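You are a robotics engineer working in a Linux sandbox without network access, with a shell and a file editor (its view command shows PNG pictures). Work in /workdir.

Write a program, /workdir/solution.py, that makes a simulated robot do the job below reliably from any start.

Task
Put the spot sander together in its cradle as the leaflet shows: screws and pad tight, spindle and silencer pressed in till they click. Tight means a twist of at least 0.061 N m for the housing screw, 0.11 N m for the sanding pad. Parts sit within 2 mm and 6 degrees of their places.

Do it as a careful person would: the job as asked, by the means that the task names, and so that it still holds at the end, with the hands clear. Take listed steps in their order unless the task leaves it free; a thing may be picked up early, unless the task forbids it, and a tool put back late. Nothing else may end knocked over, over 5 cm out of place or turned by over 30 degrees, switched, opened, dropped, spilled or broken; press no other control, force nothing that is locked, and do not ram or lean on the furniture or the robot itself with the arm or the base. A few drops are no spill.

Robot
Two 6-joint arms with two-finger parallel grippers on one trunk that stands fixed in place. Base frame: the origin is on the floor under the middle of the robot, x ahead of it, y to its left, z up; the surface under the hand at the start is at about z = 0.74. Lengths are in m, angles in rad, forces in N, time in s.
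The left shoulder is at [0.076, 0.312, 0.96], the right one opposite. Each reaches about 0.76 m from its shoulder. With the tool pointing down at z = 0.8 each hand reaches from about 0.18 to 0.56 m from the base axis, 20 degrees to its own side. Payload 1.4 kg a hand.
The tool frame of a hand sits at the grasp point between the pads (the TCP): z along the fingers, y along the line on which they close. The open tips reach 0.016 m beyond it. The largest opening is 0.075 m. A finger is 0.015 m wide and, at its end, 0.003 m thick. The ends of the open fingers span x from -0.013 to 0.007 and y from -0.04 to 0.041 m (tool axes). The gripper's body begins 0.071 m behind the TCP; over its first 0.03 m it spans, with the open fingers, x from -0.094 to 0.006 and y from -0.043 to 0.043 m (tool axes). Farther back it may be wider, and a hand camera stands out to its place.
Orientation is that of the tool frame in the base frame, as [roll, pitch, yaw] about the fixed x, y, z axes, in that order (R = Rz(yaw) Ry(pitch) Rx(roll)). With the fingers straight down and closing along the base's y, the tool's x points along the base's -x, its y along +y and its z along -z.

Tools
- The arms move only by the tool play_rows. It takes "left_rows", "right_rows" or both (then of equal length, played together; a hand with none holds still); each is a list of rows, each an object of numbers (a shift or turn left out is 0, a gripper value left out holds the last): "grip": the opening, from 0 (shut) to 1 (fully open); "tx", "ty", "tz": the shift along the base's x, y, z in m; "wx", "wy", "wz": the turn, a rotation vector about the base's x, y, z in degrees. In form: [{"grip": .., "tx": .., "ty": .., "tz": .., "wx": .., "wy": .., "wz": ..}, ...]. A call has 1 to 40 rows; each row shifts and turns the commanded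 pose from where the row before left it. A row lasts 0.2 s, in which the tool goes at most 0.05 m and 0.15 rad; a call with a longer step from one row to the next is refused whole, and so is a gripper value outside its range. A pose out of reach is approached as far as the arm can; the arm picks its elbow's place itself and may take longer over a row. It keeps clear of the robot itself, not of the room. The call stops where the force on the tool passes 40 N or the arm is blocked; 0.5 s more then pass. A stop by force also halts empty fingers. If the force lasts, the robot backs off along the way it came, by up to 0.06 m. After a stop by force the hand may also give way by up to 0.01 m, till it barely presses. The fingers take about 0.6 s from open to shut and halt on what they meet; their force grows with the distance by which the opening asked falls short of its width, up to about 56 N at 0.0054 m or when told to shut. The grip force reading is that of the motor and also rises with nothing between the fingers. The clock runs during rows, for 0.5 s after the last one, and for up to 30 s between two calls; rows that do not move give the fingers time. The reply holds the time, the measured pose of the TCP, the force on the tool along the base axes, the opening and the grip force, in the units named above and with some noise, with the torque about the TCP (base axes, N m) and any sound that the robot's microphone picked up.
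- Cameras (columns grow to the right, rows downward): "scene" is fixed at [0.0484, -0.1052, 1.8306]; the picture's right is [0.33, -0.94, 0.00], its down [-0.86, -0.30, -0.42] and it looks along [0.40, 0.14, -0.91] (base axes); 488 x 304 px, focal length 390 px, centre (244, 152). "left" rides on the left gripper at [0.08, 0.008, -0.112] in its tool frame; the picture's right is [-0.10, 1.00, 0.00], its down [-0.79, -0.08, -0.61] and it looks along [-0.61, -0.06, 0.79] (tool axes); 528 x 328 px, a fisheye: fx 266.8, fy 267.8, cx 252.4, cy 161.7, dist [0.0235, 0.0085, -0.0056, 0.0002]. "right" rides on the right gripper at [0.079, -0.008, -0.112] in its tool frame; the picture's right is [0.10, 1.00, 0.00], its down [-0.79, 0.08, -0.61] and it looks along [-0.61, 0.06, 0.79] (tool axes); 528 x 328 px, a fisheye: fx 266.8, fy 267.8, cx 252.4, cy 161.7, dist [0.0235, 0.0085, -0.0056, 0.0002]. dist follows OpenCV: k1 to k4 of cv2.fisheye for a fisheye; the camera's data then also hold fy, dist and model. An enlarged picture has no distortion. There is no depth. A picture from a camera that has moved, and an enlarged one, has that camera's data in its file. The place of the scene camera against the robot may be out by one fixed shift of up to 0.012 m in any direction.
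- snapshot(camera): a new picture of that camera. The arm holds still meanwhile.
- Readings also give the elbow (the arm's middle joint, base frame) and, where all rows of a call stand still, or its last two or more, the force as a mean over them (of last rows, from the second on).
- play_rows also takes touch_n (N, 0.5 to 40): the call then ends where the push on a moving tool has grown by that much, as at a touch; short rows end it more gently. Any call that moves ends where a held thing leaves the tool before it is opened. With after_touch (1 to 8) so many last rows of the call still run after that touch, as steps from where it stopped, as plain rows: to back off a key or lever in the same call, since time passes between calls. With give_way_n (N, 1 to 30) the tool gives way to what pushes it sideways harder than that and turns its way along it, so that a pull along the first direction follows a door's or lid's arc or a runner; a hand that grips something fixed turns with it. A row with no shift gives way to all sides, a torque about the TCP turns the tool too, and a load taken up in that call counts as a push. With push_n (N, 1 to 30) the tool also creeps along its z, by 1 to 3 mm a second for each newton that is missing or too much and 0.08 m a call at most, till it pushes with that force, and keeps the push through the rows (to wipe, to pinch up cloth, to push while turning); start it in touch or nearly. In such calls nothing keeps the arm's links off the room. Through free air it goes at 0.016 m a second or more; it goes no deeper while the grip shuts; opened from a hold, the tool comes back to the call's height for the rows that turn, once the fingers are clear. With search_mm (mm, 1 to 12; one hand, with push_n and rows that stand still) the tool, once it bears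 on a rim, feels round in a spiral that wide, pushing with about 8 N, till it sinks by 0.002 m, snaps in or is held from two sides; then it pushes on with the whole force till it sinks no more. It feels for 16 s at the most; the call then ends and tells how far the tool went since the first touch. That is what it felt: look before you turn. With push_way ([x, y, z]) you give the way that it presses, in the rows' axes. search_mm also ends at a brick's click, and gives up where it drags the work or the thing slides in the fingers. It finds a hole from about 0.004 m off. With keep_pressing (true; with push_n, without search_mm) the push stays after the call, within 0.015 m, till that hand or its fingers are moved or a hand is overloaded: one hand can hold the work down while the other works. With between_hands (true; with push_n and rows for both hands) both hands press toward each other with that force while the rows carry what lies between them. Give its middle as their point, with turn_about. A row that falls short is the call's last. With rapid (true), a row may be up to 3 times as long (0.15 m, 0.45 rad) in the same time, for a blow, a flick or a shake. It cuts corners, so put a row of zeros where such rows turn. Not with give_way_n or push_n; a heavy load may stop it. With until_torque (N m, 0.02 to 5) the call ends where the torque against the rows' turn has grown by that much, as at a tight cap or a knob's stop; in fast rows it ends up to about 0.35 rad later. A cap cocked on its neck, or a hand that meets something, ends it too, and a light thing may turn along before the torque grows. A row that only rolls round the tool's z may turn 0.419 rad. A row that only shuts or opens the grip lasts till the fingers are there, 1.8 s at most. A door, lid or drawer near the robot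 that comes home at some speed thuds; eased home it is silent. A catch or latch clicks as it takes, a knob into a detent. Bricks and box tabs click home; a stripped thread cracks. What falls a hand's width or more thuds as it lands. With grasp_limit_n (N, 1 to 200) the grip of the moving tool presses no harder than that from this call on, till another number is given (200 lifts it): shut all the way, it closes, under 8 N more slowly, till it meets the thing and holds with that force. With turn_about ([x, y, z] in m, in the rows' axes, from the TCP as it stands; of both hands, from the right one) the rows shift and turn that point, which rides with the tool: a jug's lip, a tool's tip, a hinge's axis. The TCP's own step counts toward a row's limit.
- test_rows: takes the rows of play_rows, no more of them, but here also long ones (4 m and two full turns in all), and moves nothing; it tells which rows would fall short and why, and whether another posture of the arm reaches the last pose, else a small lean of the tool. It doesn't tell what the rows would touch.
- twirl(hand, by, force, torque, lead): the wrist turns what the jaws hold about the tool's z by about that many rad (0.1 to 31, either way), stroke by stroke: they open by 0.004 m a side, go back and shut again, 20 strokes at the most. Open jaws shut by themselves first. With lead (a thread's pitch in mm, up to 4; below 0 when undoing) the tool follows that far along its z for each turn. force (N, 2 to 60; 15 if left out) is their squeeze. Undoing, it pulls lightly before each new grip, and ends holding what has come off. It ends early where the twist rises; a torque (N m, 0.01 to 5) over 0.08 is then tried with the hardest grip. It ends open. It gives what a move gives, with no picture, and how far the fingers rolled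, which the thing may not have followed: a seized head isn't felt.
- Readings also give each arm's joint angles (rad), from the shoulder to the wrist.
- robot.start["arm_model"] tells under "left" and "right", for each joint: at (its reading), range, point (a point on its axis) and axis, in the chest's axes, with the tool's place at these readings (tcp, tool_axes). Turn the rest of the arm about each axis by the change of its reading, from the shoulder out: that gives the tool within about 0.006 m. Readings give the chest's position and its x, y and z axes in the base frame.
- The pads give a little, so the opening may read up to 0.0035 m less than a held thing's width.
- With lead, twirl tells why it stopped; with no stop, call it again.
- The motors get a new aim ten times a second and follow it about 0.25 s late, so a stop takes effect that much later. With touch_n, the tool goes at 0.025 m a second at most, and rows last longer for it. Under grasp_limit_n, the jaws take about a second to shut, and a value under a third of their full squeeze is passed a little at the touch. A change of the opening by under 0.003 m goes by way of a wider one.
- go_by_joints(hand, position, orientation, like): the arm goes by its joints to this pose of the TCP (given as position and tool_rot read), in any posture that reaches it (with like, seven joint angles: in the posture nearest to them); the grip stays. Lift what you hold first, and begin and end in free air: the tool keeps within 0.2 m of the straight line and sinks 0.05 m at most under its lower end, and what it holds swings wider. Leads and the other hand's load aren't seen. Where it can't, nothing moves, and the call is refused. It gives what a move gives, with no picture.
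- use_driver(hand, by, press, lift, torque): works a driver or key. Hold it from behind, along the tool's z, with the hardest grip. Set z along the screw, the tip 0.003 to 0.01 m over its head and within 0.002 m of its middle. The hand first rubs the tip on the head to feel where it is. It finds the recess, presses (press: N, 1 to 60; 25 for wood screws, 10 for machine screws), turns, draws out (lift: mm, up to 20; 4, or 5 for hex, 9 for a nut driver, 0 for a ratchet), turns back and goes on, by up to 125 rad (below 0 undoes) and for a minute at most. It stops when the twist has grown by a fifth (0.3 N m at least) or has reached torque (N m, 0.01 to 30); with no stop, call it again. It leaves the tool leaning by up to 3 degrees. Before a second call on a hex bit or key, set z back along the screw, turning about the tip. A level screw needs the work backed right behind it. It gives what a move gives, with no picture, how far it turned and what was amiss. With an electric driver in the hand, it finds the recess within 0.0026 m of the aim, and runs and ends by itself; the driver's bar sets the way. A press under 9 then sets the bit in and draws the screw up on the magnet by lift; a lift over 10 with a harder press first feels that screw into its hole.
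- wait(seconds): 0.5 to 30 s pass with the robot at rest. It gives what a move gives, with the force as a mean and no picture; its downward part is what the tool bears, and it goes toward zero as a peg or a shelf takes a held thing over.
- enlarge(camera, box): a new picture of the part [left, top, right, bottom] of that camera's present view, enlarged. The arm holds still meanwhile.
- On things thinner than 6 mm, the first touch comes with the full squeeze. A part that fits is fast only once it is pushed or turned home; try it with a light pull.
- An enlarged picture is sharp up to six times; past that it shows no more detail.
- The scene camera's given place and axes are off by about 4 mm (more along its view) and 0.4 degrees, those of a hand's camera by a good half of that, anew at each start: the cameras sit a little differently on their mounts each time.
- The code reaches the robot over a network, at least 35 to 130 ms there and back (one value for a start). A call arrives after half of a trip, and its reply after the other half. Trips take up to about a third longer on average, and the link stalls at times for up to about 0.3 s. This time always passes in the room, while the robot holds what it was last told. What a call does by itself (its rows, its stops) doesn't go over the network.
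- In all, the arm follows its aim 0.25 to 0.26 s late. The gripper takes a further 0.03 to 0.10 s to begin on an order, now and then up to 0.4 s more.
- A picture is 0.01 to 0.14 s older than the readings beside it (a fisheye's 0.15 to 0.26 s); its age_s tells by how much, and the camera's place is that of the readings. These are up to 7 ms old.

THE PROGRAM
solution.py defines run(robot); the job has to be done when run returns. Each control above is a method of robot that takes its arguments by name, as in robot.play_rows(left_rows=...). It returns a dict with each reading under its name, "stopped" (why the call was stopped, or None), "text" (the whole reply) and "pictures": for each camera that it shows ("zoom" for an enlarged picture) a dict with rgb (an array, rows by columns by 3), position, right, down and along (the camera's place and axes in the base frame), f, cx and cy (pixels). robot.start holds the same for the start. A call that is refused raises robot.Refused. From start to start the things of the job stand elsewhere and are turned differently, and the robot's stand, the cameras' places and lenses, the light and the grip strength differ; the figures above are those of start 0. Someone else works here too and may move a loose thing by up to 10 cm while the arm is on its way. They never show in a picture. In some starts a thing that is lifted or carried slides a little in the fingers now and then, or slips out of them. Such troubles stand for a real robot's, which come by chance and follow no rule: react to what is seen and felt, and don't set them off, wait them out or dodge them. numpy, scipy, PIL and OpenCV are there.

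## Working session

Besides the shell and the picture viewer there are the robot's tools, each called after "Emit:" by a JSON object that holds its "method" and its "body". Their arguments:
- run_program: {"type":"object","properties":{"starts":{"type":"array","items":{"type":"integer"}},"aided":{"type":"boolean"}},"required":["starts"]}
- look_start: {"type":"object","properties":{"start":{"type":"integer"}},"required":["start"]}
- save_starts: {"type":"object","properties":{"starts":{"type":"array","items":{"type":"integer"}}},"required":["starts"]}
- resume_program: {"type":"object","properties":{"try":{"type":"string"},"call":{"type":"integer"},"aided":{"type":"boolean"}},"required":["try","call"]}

Start 0 reads:
time_s: 0.0
left_position: [0.2536, 0.4732, 0.9741]
left_tool_rot: [3.129, -0.002, -3.14]
left_contact_force: [1.3, -0.1, -0.3]
left_ft_torque: [0.02, -0.02, 0.02]
left_grip_width: 0.075
left_grip_force: 0.1
left_joint angles: [-0.625, 0.079, 0.0, 1.768, 1.288, 1.581, -0.623]
left_elbow: [0.0929, 0.3238, 1.223]
right_position: [0.2695, -0.4502, 1.0057]
right_tool_rot: [-3.13, 0.002, 3.14]
right_contact_force: [0.2, 0.8, -0.3]
right_ft_torque: [0.0, -0.02, 0.01]
right_grip_width: 0.075
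right_grip_force: 0.1
right_joint angles: [-0.529, 0.082, 0.0, 1.637, 1.415, 1.58, -0.527]
right_elbow: [0.0959, -0.3207, 1.2228]
chest position: [-0.0001, -0.0002, 0.9599]
chest axes: [[1.0, 0.0, 0.0], [0.0, 1.0, 0.0], [0.0, 0.0, 1.0]]
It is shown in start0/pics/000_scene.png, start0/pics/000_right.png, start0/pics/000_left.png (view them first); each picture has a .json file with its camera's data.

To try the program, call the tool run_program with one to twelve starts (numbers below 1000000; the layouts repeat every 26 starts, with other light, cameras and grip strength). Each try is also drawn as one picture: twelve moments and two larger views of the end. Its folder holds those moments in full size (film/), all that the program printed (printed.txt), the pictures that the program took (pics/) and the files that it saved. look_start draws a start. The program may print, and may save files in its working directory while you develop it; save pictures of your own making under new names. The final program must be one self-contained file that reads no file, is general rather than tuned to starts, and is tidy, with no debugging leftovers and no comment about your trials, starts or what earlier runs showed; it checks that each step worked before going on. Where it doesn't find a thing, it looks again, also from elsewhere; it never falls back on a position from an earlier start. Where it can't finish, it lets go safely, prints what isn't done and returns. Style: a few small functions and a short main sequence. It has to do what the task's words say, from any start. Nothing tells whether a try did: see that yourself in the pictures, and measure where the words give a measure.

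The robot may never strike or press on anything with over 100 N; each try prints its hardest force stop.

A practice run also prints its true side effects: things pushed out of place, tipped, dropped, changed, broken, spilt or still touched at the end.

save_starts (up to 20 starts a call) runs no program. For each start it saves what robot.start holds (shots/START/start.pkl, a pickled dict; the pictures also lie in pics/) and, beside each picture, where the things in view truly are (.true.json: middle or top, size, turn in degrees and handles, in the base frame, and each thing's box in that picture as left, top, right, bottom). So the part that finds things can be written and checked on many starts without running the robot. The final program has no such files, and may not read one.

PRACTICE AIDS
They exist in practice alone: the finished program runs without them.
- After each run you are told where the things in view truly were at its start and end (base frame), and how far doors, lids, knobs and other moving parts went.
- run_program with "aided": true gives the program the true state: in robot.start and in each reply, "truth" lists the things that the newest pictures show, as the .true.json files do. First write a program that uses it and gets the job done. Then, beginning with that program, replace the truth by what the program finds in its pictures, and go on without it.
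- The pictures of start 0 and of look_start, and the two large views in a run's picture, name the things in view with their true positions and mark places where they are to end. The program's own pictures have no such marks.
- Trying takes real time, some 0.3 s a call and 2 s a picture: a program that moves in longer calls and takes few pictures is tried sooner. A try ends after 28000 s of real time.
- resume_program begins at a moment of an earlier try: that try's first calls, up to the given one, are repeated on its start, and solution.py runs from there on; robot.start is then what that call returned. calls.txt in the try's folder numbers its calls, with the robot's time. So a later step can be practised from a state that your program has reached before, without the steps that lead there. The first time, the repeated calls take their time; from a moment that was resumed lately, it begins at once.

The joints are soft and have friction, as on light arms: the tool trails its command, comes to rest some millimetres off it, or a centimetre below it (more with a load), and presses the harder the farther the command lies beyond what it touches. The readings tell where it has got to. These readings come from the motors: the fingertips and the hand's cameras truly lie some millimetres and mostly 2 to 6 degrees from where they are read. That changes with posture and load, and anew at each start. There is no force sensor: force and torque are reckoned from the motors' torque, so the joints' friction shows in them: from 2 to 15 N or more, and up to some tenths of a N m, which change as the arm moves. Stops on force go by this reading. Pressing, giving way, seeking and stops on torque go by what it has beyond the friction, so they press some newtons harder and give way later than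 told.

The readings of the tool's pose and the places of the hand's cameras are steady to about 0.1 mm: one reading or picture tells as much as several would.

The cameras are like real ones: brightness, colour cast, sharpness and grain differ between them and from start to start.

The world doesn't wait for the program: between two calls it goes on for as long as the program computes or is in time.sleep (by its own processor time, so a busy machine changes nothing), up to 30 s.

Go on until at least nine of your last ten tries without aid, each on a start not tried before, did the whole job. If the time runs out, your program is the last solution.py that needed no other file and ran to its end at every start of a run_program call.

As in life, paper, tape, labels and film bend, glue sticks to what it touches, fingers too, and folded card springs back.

```bash
cd /workdir; ls -laR . | head -50; cat start0/pics/*.json; nproc; free -g; python3 -V; pip list 2>/dev/null
```

```text
.:
total 16
drwxr-xr-x  4 agent agent 4096 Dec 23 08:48 .
drwxr-xr-x 22 root  root  4096 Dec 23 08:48 ..
drwxr-xr-x  2 agent agent 4096 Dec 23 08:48 pics
drwxr-xr-x  3 agent agent 4096 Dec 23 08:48 start0

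./pics:
total 8
drwxr-xr-x 2 agent agent 4096 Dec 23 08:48 .
drwxr-xr-x 4 agent agent 4096 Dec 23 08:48 ..

./start0:
total 12
drwxr-xr-x 3 agent agent 4096 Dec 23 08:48 .
drwxr-xr-x 4 agent agent 4096 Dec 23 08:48 ..
drwxr-xr-x 2 agent agent 4096 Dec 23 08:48 pics

./start0/pics:
total 704
drwxr-xr-x 2 agent agent   4096 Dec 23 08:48 .
drwxr-xr-x 3 agent agent   4096 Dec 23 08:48 ..
-rw-r--r-- 1 agent agent    275 Jan  1  1970 000_left.json
-rw-r--r-- 1 agent agent 226324 Jan  1  1970 000_left.png
-rw-r--r-- 1 agent agent    276 Jan  1  1970 000_right.json
-rw-r--r-- 1 agent agent 249537 Jan  1  1970 000_right.png
-rw-r--r-- 1 agent agent    197 Jan  1  1970 000_scene.json
-rw-r--r-- 1 agent agent 220896 Jan  1  1970 000_scene.png
{"position": [0.1746, 0.4799, 1.0851], "right": [0.0962, 0.9952, 0.0131], "down": [0.7879, -0.0842, 0.6101], "along": [0.6083, -0.0483, -0.7923], "f": 266.8, "cx": 252.4, "cy": 161.7, "fy": 267.8, "dist": [0.0235, 0.0085, -0.0056, 0.0002], "model": "fisheye", "age_s": 0.195}{"position": [0.1903, -0.4568, 1.1186], "right": [-0.0944, 0.9955, -0.0114], "down": [0.7866, 0.0816, 0.6121], "along": [0.6103, 0.0489, -0.7907], "f": 266.8, "cx": 252.4, "cy": 161.7, "fy": 267.8, "dist": [0.0235, 0.0085, -0.0056, 0.0002], "model": "fisheye", "age_s": 0.195}{"position": [0.0484, -0.1052, 1.8306], "right": [0.328, -0.9447, 0.0], "down": [-0.8551, -0.2969, -0.425], "along": [0.4015, 0.1394, -0.9052], "f": 389.8, "cx": 244.0, "cy": 152.0, "age_s": 0.027}2
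               total        used        free      shared  buff/cache   available
Mem:               3           0           3           0           0           3
Swap:              0           0           0
Python 3.13.15
```

View /workdir/start0/pics/000_scene.png

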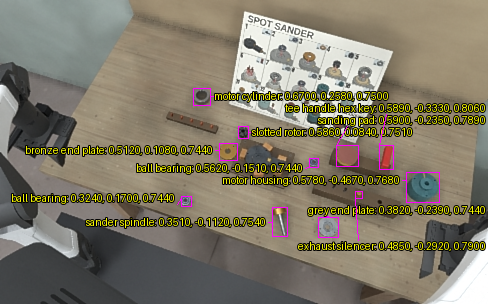

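View /workdir/start0/pics/000_right.png

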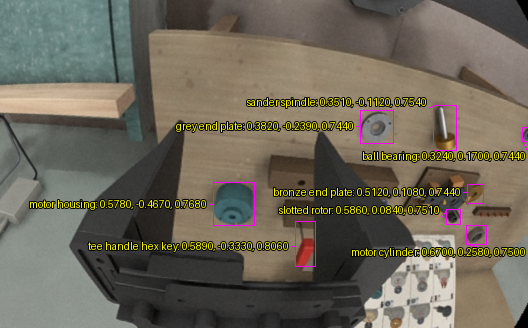

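View /workdir/start0/pics/000_left.png

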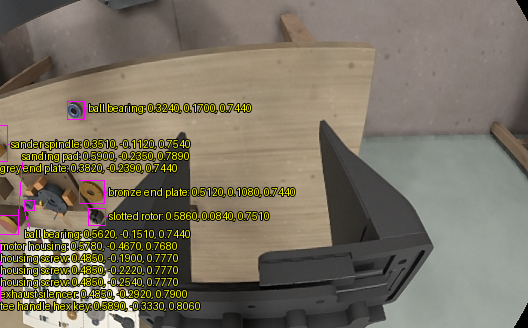

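Emit:
{"method": "save_starts", "body": {"starts": [0,1,2,3,4,5,6,7,8,9,10,11,12,13,14,15,16,17,18,19]}}

```text
shots/0: start.pkl, pics/000_scene.true.json, pics/000_right.true.json, pics/000_left.true.json
shots/1: start.pkl, pics/000_scene.true.json, pics/000_right.true.json, pics/000_left.true.json
shots/2: start.pkl, pics/000_scene.true.json, pics/000_right.true.json, pics/000_left.true.json
shots/3: start.pkl, pics/000_scene.true.json, pics/000_right.true.json, pics/000_left.true.json
shots/4: start.pkl, pics/000_scene.true.json, pics/000_right.true.json, pics/000_left.true.json
shots/5: start.pkl, pics/000_scene.true.json, pics/000_right.true.json, pics/000_left.true.json
shots/6: start.pkl, pics/000_scene.true.json, pics/000_right.true.json, pics/000_left.true.json
shots/7: start.pkl, pics/000_scene.true.json, pics/000_right.true.json, pics/000_left.true.json
shots/8: start.pkl, pics/000_scene.true.json, pics/000_right.true.json, pics/000_left.true.json
shots/9: start.pkl, pics/000_scene.true.json, pics/000_right.true.json, pics/000_left.true.json
shots/10: start.pkl, pics/000_scene.true.json, pics/000_right.true.json, pics/000_left.true.json
shots/11: start.pkl, pics/000_scene.true.json, pics/000_right.true.json, pics/000_left.true.json
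shots/12: start.pkl, pics/000_scene.true.json, pics/000_right.true.json, pics/000_left.true.json
shots/13: start.pkl, pics/000_scene.true.json, pics/000_right.true.json, pics/000_left.true.json
shots/14: start.pkl, pics/000_scene.true.json, pics/000_right.true.json, pics/000_left.true.json
shots/15: start.pkl, pics/000_scene.true.json, pics/000_right.true.json, pics/000_left.true.json
shots/16: start.pkl, pics/000_scene.true.json, pics/000_right.true.json, pics/000_left.true.json
shots/17: start.pkl, pics/000_scene.true.json, pics/000_right.true.json, pics/000_left.true.json
shots/18: start.pkl, pics/000_scene.true.json, pics/000_right.true.json, pics/000_left.true.json
shots/19: start.pkl, pics/000_scene.true.json, pics/000_right.true.json, pics/000_left.true.json
```

Emit:
{"method": "run_program", "body": {"starts": [0], "aided": true}}

```text
start 0: the program ran to its end; ended at 1 s after 11 calls; force stops 0; side effects: none; picture: runs/002_start0/film.png
truly, at the start (base frame, m): ball bearing middle [0.324, 0.17, 0.744], turned 142.0 degrees; ball bearing middle [0.562, -0.151, 0.744], turned -36.0 degrees; bronze end plate middle [0.512, 0.108, 0.744], turned -149.0 degrees; slotted rotor middle [0.586, 0.084, 0.751], turned -70.0 degrees; motor cylinder middle [0.67, 0.258, 0.75], turned -108.0 degrees; grey end plate middle [0.382, -0.239, 0.744], turned 5.0 degrees; motor housing middle [0.578, -0.467, 0.768], turned 14.0 degrees; housing screw middle [0.485, -0.19, 0.777], turned -90.0 degrees; housing screw middle [0.485, -0.222, 0.777], turned -90.0 degrees; housing screw middle [0.485, -0.254, 0.777], turned -90.0 degrees; sander spindle middle [0.351, -0.112, 0.754], turned 113.0 degrees; exhaust silencer middle [0.485, -0.292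, 0.79], turned -90.0 degrees; sanding pad middle [0.59, -0.235, 0.789], turned -90.0 degrees; tee handle hex key middle [0.589, -0.333, 0.806], turned -90.0 degrees
truly, at the end (base frame, m): ball bearing middle [0.324, 0.17, 0.744], turned 142.0 degrees; ball bearing middle [0.562, -0.151, 0.744], turned -36.0 degrees; bronze end plate middle [0.512, 0.108, 0.744], turned -149.0 degrees; slotted rotor middle [0.586, 0.084, 0.751], turned -70.0 degrees; motor cylinder middle [0.67, 0.258, 0.75], turned -108.0 degrees; grey end plate middle [0.382, -0.239, 0.744], turned 5.0 degrees; motor housing middle [0.578, -0.467, 0.768], turned 14.0 degrees; housing screw middle [0.485, -0.19, 0.777], turned -90.0 degrees; housing screw middle [0.485, -0.222, 0.777], turned -90.0 degrees; housing screw middle [0.485, -0.254, 0.777], turned -90.0 degrees; sander spindle middle [0.351, -0.112, 0.754], turned 113.0 degrees; exhaust silencer middle [0.485, -0.292, 0.79], turned -90.0 degrees; sanding pad middle [0.59, -0.235, 0.789], turned -90.0 degrees; tee handle hex key middle [0.589, -0.333, 0.806], turned -90.0 degrees
 0.0484, -0.1052,  1.8306]), 'right': array([ 0.328 , -0.9447,  0.    ]), 'down': array([-0.8551, -0.2969, -0.425 ]), 'along': array([ 0.4015,  0.1394, -0.9052]), 'f': 2154.3, 'cx': -300.4, 'cy': 453.2, 'age_s': 0.049} dict_keys(['stopped', 'text', '5.53 times; it has an f, cx and cy of its own', 'truth', 'pictures'])
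5 (304, 488, 3) {'position': array([ 0.0484, -0.1052,  1.8306]), 'right': array([ 0.328 , -0.9447,  0.    ]), 'down': array([-0.8551, -0.2969, -0.425 ]), 'along': array([ 0.4015,  0.1394, -0.9052]), 'f': 1822.9, 'cx': 169.2, 'cy': 126.3, 'age_s': 0.036} dict_keys(['stopped', 'text', '4.68 times; it has an f, cx and cy of its own', 'truth', 'pictures'])
6 (304, 488, 3) {'position': array([ 0.0484, -0.1052,  1.8306]), 'right': array([ 0.328 , -0.9447,  0.    ]), 'down': array([-0.8551, -0.2969, -0.425 ]), 'along': array([ 0.4015,  0.1394, -0.9052]), 'f': 1974.8, 'cx': 441.6, 'cy': 364.8, 'age_s': 0.02} dict_keys(['stopped', 'text', '5.07 times; it has an f, cx and cy of its own', 'truth', 'pictures'])
7 (304, 488, 3) {'position': array([ 0.0484, -0.1052,  1.8306]), 'right': array([ 0.328 , -0.9447,  0.    ]), 'down': array([-0.8551, -0.2969, -0.425 ]), 'along': array([ 0.4015,  0.1394, -0.9052]), 'f': 1974.8, 'cx': -369.1, 'cy': 111.5, 'age_s': 0.051} dict_keys(['stopped', 'text', '5.07 times; it has an f, cx and cy of its own', 'truth', 'pictures'])
8 (304, 488, 3) {'position': array([ 0.0484, -0.1052,  1.8306]), 'right': array([ 0.328 , -0.9447,  0.    ]), 'down': array([-0.8551, -0.2969, -0.425 ]), 'along': array([ 0.4015,  0.1394, -0.9052]), 'f': 1692.7, 'cx': -172.9, 'cy': -78.2, 'age_s': 0.025} dict_keys(['stopped', 'text', '4.34 times; it has an f, cx and cy of its own', 'truth', 'pictures'])
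9 (304, 488, 3) {'position': array([ 0.0484, -0.1052,  1.8306]), 'right': array([ 0.328 , -0.9447,  0.    ]), 'down': array([-0.8551, -0.2969, -0.425 ]), 'along': array([ 0.4015,  0.1394, -0.9052]), 'f': 2113.4, 'cx': -59.6, 'cy': -203.2, 'age_s': 0.032} dict_keys(['stopped', 'text', '5.42 times; it has an f, cx and cy of its own', 'truth', 'pictures'])
10 (304, 488, 3) {'position': array([ 0.0484, -0.1052,  1.8306]), 'right': array([ 0.328 , -0.9447,  0.    ]), 'down': array([-0.8551, -0.2969, -0.425 ]), 'along': array([ 0.4015,  0.1394, -0.9052]), 'f': 2369.7, 'cx': -856.5, 'cy': -48.6, 'age_s': 0.029} dict_keys(['stopped', 'text', '6.08 times; it has an f, cx and cy of its own', 'truth', 'pictures'])
6.08 times; it has an f, cx and cy of its own
```

```bash
cd /workdir; ls -R runs | head -80; cat runs/002_start0/printed.txt | head -c 9000; cat shots/0/pics/000_scene.true.json
```

```text
runs:
002_start0

runs/002_start0:
calls.txt
film
film.png
pics
printed.txt
solution.py
z0.png
z1.png
z10.png
z2.png
z3.png
z4.png
z5.png
z6.png
z7.png
z8.png
z9.png

runs/002_start0/film:
00_0s.png
01_0s.png
02_0s.png
03_0s.png
04_0s.png
05_0s.png
06_1s.png
07_1s.png
08_1s.png
09_1s.png
10_1s.png
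11_1s.png

runs/002_start0/pics:
000_left.json
000_left.png
000_right.json
000_right.png
000_scene.json
000_scene.png
001_zoom.json
001_zoom.png
002_zoom.json
002_zoom.png
003_zoom.json
003_zoom.png
004_zoom.json
004_zoom.png
005_zoom.json
005_zoom.png
006_zoom.json
006_zoom.png
007_zoom.json
007_zoom.png
008_zoom.json
008_zoom.png
009_zoom.json
009_zoom.png
010_zoom.json
010_zoom.png
011_zoom.json
011_zoom.png
{'stopped': None, 'text': 'time_s: 0.0\nleft_position: [0.2536, 0.4732, 0.9741]\nleft_tool_rot: [3.129, -0.002, -3.14]\nleft_contact_force: [1.3, -0.1, -0.3]\nleft_ft_torque: [0.02, -0.02, 0.02]\nleft_grip_width: 0.075\nleft_grip_force: 0.1\nleft_joint angles: [-0.625, 0.079, 0.0, 1.768, 1.288, 1.581, -0.623]\nleft_elbow: [0.0929, 0.3238, 1.223]\nright_position: [0.2695, -0.4502, 1.0057]\nright_tool_rot: [-3.13, 0.002, 3.14]\nright_contact_force: [0.2, 0.8, -0.3]\nright_ft_torque: [0.0, -0.02, 0.01]\nright_grip_width: 0.075\nright_grip_force: 0.1\nright_joint angles: [-0.529, 0.082, 0.0, 1.637, 1.415, 1.58, -0.527]\nright_elbow: [0.0959, -0.3207, 1.2228]\nchest position: [-0.0001, -0.0002, 0.9599]\nchest axes: [[1.0, 0.0, 0.0], [0.0, 1.0, 0.0], [0.0, 0.0, 1.0]]', 'time_s': 0.0, 'left_position': [0.2536, 0.4732, 0.9741], 'left_tool_rot': [3.129, -0.002, -3.14], 'left_contact_force': [1.3, -0.1, -0.3], 'left_ft_torque': [0.02, -0.02, 0.02], 'left_grip_width': 0.075, 'left_grip_force': 0.1, 'left_joint angles': [-0.625, 0.079, 0.0, 1.768, 1.288, 1.581, -0.623], 'left_elbow': [0.0929, 0.3238, 1.223], 'right_position': [0.2695, -0.4502, 1.0057], 'right_tool_rot': [-3.13, 0.002, 3.14], 'right_contact_force': [0.2, 0.8, -0.3], 'right_ft_torque': [0.0, -0.02, 0.01], 'right_grip_width': 0.075, 'right_grip_force': 0.1, 'right_joint angles': [-0.529, 0.082, 0.0, 1.637, 1.415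, 1.58, -0.527], 'right_elbow': [0.0959, -0.3207, 1.2228], 'chest position': [-0.0001, -0.0002, 0.9599], 'chest axes': [[1.0, 0.0, 0.0], [0.0, 1.0, 0.0], [0.0, 0.0, 1.0]], 'truth': [{'name': 'ball bearing', 'centre': [0.324, 0.17, 0.744], 'size': [0.028, 0.028, 0.008], 'yaw': 142.0, 'tilt': 0, 'foot_top_z': [0.74, 0.748]}, {'name': 'ball bearing', 'centre': [0.562, -0.151, 0.744], 'size': [0.028, 0.028, 0.008], 'yaw': -36.0, 'tilt': 0, 'foot_top_z': [0.74, 0.748]}, {'name': 'bronze end plate', 'centre': [0.512, 0.108, 0.744], 'size': [0.056, 0.056, 0.008], 'yaw': -149.0, 'tilt': 0, 'foot_top_z': [0.74, 0.748]}, {'name': 'slotted rotor', 'centre': [0.586, 0.084, 0.751], 'size': [0.032, 0.032, 0.022], 'yaw': -70.0, 'tilt': 0, 'foot_top_z': [0.74, 0.762]}, {'name': 'motor cylinder', 'centre': [0.67, 0.258, 0.75], 'size': [0.056, 0.056, 0.02], 'yaw': -108.0, 'tilt': 0, 'foot_top_z': [0.74, 0.76]}, {'name': 'grey end plate', 'centre': [0.382, -0.239, 0.744], 'size': [0.056, 0.056, 0.008], 'yaw': 5.0, 'tilt': 0, 'foot_top_z': [0.74, 0.748]}, {'name': 'motor housing', 'centre': [0.578, -0.467, 0.768], 'size': [0.076, 0.076, 0.056], 'yaw': 14.0, 'tilt': 0, 'foot_top_z': [0.74, 0.796]}, {'name': 'housing screw', 'centre': [0.485, -0.19, 0.777], 'size': [0.008, 0.008, 0.055], 'yaw': -90.0, 'tilt': 0, 'foot_top_z': [0.749, 0.804]}, {'name': 'housing screw', 'centre': [0.485, -0.222, 0.777], 'size': [0.008, 0.008, 0.055], 'yaw': -90.0, 'tilt': 0, 'foot_top_z': [0.749, 0.804]}, {'name': 'housing screw', 'centre': [0.485, -0.254, 0.777], 'size': [0.008, 0.008, 0.055], 'yaw': -90.0, 'tilt': 0, 'foot_top_z': [0.749, 0.804]}, {'name': 'sander spindle', 'centre': [0.351, -0.112, 0.754], 'size': [0.04, 0.04, 0.076], 'yaw': 113.0, 'tilt': 76, 'foot_top_z': [0.718, 0.79]}, {'name': 'exhaust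 silencer', 'centre': [0.485, -0.292, 0.79], 'size': [0.016, 0.016, 0.029], 'yaw': -90.0, 'tilt': 0, 'foot_top_z': [0.776, 0.805]}, {'name': 'sanding pad', 'centre': [0.59, -0.235, 0.789], 'size': [0.062, 0.062, 0.027], 'yaw': -90.0, 'tilt': 0, 'foot_top_z': [0.776, 0.803]}, {'name': 'tee handle hex key', 'centre': [0.589, -0.333, 0.806], 'size': [0.02, 0.064, 0.122], 'yaw': -90.0, 'tilt': 2, 'foot_top_z': [0.744, 0.868]}], 'arm_model': {'left': {'at': [-0.62413, 0.07802, 0.0, 1.76784, 1.28893, 1.58197, -0.62238], 'range': [[-2.58309, 3.01942], [-1.53589, 2.05949], [0.0, 0.0], [0.03491, 3.05433], [-1.53589, 1.53589], [0.03491, 3.10669], [-2.05949, 2.05949]], 'point': [[0.06, 0.3, -0.0409], [0.0762, 0.3117, 0.0], [0.0762, 0.3117, 0.0], [0.0929, 0.3237, 0.2632], [0.2975, 0.471, 0.2544], [0.3299, 0.4944, 0.1806], [0.2978, 0.4718, 0.1451]], 'axis': [[0.0, 0.0, -1.0], [-0.5844, 0.8114, 0.0], [0.0, 0.0, 0.0], [-0.5844, 0.8114, 0.0], [-0.5844, 0.8114, 0.0], [0.8114, 0.5844, 0.0067], [0.001, -0.013, 0.9999]], 'slides': [False, False, False, False, False, False, False], 'tcp': [0.2537, 0.4734, 0.0141], 'tool_axes': [[-1.0, -0.0019, 0.001], [-0.0019, 0.9999, 0.013], [-0.001, 0.013, -0.9999]]}, 'right': {'at': [-0.52971, 0.08273, 0.0, 1.63625, 1.41546, 1.58022, -0.52744], 'range': [[-2.58309, 3.01942], [-1.53589, 2.05949], [0.0, 0.0], [0.03491, 3.05433], [-1.53589, 1.53589], [0.03491, 3.10669], [-2.05949, 2.05949]], 'point': [[0.06, -0.3, -0.0409], [0.0773, -0.3101, 0.0], [0.0773, -0.3101, 0.0], [0.0961, -0.3211, 0.2631], [0.3129, -0.448, 0.2863], [0.3474, -0.4682, 0.2126], [0.3134, -0.4487, 0.177]], 'axis': [[0.0, 0.0, 1.0], [0.5052, 0.863, 0.0], [0.0, 0.0, 0.0], [0.5052, 0.863, 0.0], [0.5052, 0.863, 0.0], [-0.863, 0.5052, -0.0073], [0.0015, -0.0119, -0.9999]], 'slides': [False, False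, False, False, False, False, False], 'tcp': [0.2696, -0.4502, 0.0459], 'tool_axes': [[-1.0, 0.0022, -0.0015], [0.0022, 0.9999, -0.0118], [0.0015, -0.0119, -0.9999]]}}}
0 (304, 488, 3) {'position': array([ 0.0484, -0.1052,  1.8306]), 'right': array([ 0.328 , -0.9447,  0.    ]), 'down': array([-0.8551, -0.2969, -0.425 ]), 'along': array([ 0.4015,  0.1394, -0.9052]), 'f': 987.4, 'cx': 64.1, 'cy': 372.4, 'age_s': 0.024} dict_keys(['stopped', 'text', '2.53 times; it has an f, cx and cy of its own', 'truth', 'pictures'])
1 (304, 488, 3) {'position': array([ 0.0484, -0.1052,  1.8306]), 'right': array([ 0.328 , -0.9447,  0.    ]), 'down': array([-0.8551, -0.2969, -0.425 ]), 'along': array([ 0.4015,  0.1394, -0.9052]), 'f': 2278.6, 'cx': 71.5, 'cy': 830.2, 'age_s': 0.021} dict_keys(['stopped', 'text', '5.85 times; it has an f, cx and cy of its own', 'truth', 'pictures'])
2 (304, 488, 3) {'position': array([ 0.0484, -0.1052,  1.8306]), 'right': array([ 0.328 , -0.9447,  0.    ]), 'down': array([-0.8551, -0.2969, -0.425 ]), 'along': array([ 0.4015,  0.1394, -0.9052]), 'f': 1974.8, 'cx': -293.1, 'cy': 643.5, 'age_s': 0.041} dict_keys(['stopped', 'text', '5.07 times; it has an f, cx and cy of its own', 'truth', 'pictures'])
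3 (304, 488, 3) {'position': array([ 0.0484, -0.1052,  1.8306]), 'right': array([ 0.328 , -0.9447,  0.    ]), 'down': array([-0.8551, -0.2969, -0.425 ]), 'along': array([ 0.4015,  0.1394, -0.9052]), 'f': 2154.3, 'cx': 86.5, 'cy': 563.8, 'age_s': 0.029} dict_keys(['stopped', 'text', '5.53 times; it has an f, cx and cy of its own', 'truth', 'pictures'])
4 (304, 488, 3) {'position': array([ 0.0484, -0.1052,  1.8306]), 'right': array([ 0.328 , -0.9447,  0.    ]), 'down': array([-0.8551, -0.2969, -0.425 ]), 'along': array([ 0.4015,  0.1394, -0.9052]), 'f': 2154.3, 'cx': -300.4, 'cy': 453.2, 'age_s': 0.049} dict_keys(['stopped', 'text', '5.53 times; it has an f, cx and cy of its own', 'truth', 'pictures'])
5 (304, 488, 3) {'position': array([ 0.0484, -0.1052,  1.8306]), 'right': array([ 0.328 , -0.9447,  0.    ]), 'down': array([-0.8551, -0.2969, -0.425 ]), 'along': array([ 0.4015,  0.1394, -0.9052]), 'f': 1822.9, 'cx': 169.2, 'cy': 126.3, 'age_s': 0.036} dict_keys(['stopped', 'text', '4.68 times; it has an f, cx and cy of its own', 'truth', 'pictures'])
6 (304, 488, 3) {'position': array([ 0.0484, -0.1052,  1.8306]), 'right': array([ 0.328 , -0.9447,  0.    ]), 'down': array([-0.8551, -0.2969, -0.425 ]), 'along': array([ 0.4015,  0.1394, -0.9052]), 'f': 1974.8, 'cx': 441.6, 'cy': 364.8, 'age_s': 0.02} dict_keys(['stopped', 'text', '5.07 times; it has an f, cx and cy of its own', 'truth', 'pictures'])
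7 (304, 488, 3) {'position': array([ 0.0484, -0.1052,  1.8306]), 'right': array([ 0.328 , -0.9447,  0.    ]), 'down': array([-0.8551, -0.2969, -0.425 ]), 'along': array([ 0.4015,  0.1394, -0.9052]), 'f': 1974.8, 'cx': -369.1, 'cy': 111.5, 'age_s': 0.051} dict_keys(['stopped', 'text', '5.07 times; it has an f, cx and cy of its own', 'truth', 'pictures'])
8 (304, 488, 3) {'position': array([ 0.0484, -0.1052,  1.8306]), 'right': array([ 0.328 , -0.9447,  0.    ]), 'down': array([-0.8551, -0.2969, -0.425 ]), 'along': array([ 0.4015,  0.1394, -0.9052]), 'f': 1692.7, 'cx': -172.9, 'cy': -78.2, 'age_s': 0.025} dict_keys(['stopped', 'text', '4.34 times; it has an f, cx and cy of its own', 'truth', 'pictures'])
9 (304, 488, 3) {'position': array([ 0.0484, -0.1052,  1.8306]), 'right': array([ 0.328 , -0.9447,  0.    ]), 'down': array([-0.8551, -0.2969, -0.425 ]), 'along': array([ 0.4015,  0.1394, -0.9052]), 'f': 2113.4, 'cx': -59.6, 'cy': -203.2, 'age_s': 0.032} dict_keys(['stopped', 'text', '5.42 times; it has an f, cx and cy of its own', 'truth', 'pictures'])
10 (304, 488, 3) {'position': array([ 0.0484, -0.1052,  1.8306]), 'right': array([ 0.328 , -0.9447,  0.    ]), 'down': array([-0.8551, -0.2969, -0.425 ]), 'along': array([ 0.4015,  0.1394, -0.9052]), 'f': 2369.7, 'cx': -856.5, 'cy': -48.6, 'age_s': 0.029} dict_keys(['stopped', 'text', '6.0{"time_s": 0.0, "things": [{"name": "ball bearing", "centre": [0.324, 0.17, 0.744], "size": [0.028, 0.028, 0.008], "yaw": 142.0, "tilt": 0, "foot_top_z": [0.74, 0.748], "box": [181, 196, 191, 206]}, {"name": "ball bearing", "centre": [0.562, -0.151, 0.744], "size": [0.028, 0.028, 0.008], "yaw": -36.0, "tilt": 0, "foot_top_z": [0.74, 0.748], "box": [309, 158, 318, 167]}, {"name": "bronze end plate", "centre": [0.512, 0.108, 0.744], "size":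 [0.056, 0.056, 0.008], "yaw": -149.0, "tilt": 0, "foot_top_z": [0.74, 0.748], "box": [219, 143, 237, 160]}, {"name": "slotted rotor", "centre": [0.586, 0.084, 0.751], "size": [0.032, 0.032, 0.022], "yaw": -70.0, "tilt": 0, "foot_top_z": [0.74, 0.762], "box": [238, 126, 248, 138]}, {"name": "motor cylinder", "centre": [0.67, 0.258, 0.75], "size": [0.056, 0.056, 0.02], "yaw": -108.0, "tilt": 0, "foot_top_z": [0.74, 0.76], "box": [193, 88, 210, 105]}, {"name": "grey end plate", "centre": [0.382, -0.239, 0.744], "size": [0.056, 0.056, 0.008], "yaw": 5.0, "tilt": 0, "foot_top_z": [0.74, 0.748], "box": [318, 217, 338, 237]}, {"name": "motor housing", "centre": [0.578, -0.467, 0.768], "size": [0.076, 0.076, 0.056], "yaw": 14.0, "tilt": 0, "foot_top_z": [0.74, 0.796], "box": [406, 172, 439, 202]}, {"name": "housing screw", "centre": [0.485, -0.19, 0.777], "size": [0.008, 0.008, 0.055], "yaw": -90.0, "tilt": 0, "foot_top_z": [0.749, 0.804]}, {"name": "housing screw", "centre": [0.485, -0.222, 0.777], "size": [0.008, 0.008, 0.055], "yaw": -90.0, "tilt": 0, "foot_top_z": [0.749, 0.804]}, {"name": "housing screw", "centre": [0.485, -0.254, 0.777], "size": [0.008, 0.008, 0.055], "yaw": -90.0, "tilt": 0, "foot_top_z": [0.749, 0.804]}, {"name": "sander spindle", "centre": [0.351, -0.112, 0.754], "size": [0.04, 0.04, 0.076], "yaw": 113.0, "tilt": 76, "foot_top_z": [0.718, 0.79], "box": [272, 207, 287, 236]}, {"name": "exhaust silencer", "centre": [0.485, -0.292, 0.79], "size": [0.016, 0.016, 0.029], "yaw": -90.0, "tilt": 0, "foot_top_z": [0.776, 0.805], "box": [355, 191, 362, 198]}, {"name": "sanding pad", "centre": [0.59, -0.235, 0.789], "size": [0.062, 0.062, 0.027], "yaw": -90.0, "tilt": 0, "foot_top_z": [0.776, 0.803], "box": [336, 145, 358, 166]}, {"name": "tee handle hex key", "centre":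 [0.589, -0.333, 0.806], "size": [0.02, 0.064, 0.122], "yaw": -90.0, "tilt": 2, "foot_top_z": [0.744, 0.868], "box": [379, 145, 393, 169]}]}
```

```bash
cd /workdir; mkdir -p tools v; cat > tools/mont.py <<'E'
import sys
from PIL import Image, ImageDraw
def mont(files,out,cols=2,scale=1.0,label=True):
    ims=[Image.open(f).convert('RGB') if isinstance(f,str) else Image.fromarray(f) for f in files]
    w=int(max(i.width for i in ims)*scale);h=int(max(i.height for i in ims)*scale)
    rows=(len(ims)+cols-1)//cols
    M=Image.new('RGB',(w*cols,h*rows))
    for k,i in enumerate(ims):
        i=i.resize((int(i.width*scale),int(i.height*scale)),Image.BICUBIC)
        if label and isinstance(files[k],str): ImageDraw.Draw(i).text((2,2),'/'.join(files[k].split('/')[-3:]).replace('/pics',''),fill=(255,255,0))
        M.paste(i,((k%cols)*w,(k//cols)*h))
    M.save(out)
if __name__=='__main__':
    mont(sys.argv[4:],sys.argv[1],int(sys.argv[2]),float(sys.argv[3]))
E
cd runs/002_start0; python3 ../../tools/mont.py ../../v/a.png 2 2 z1.png z2.png z3.png z4.png;  python3 ../../tools/mont.py ../../v/b.png 2 1.8 z5.png z6.png z7.png z8.png z9.png z10.png
```

```text
(no output)
```

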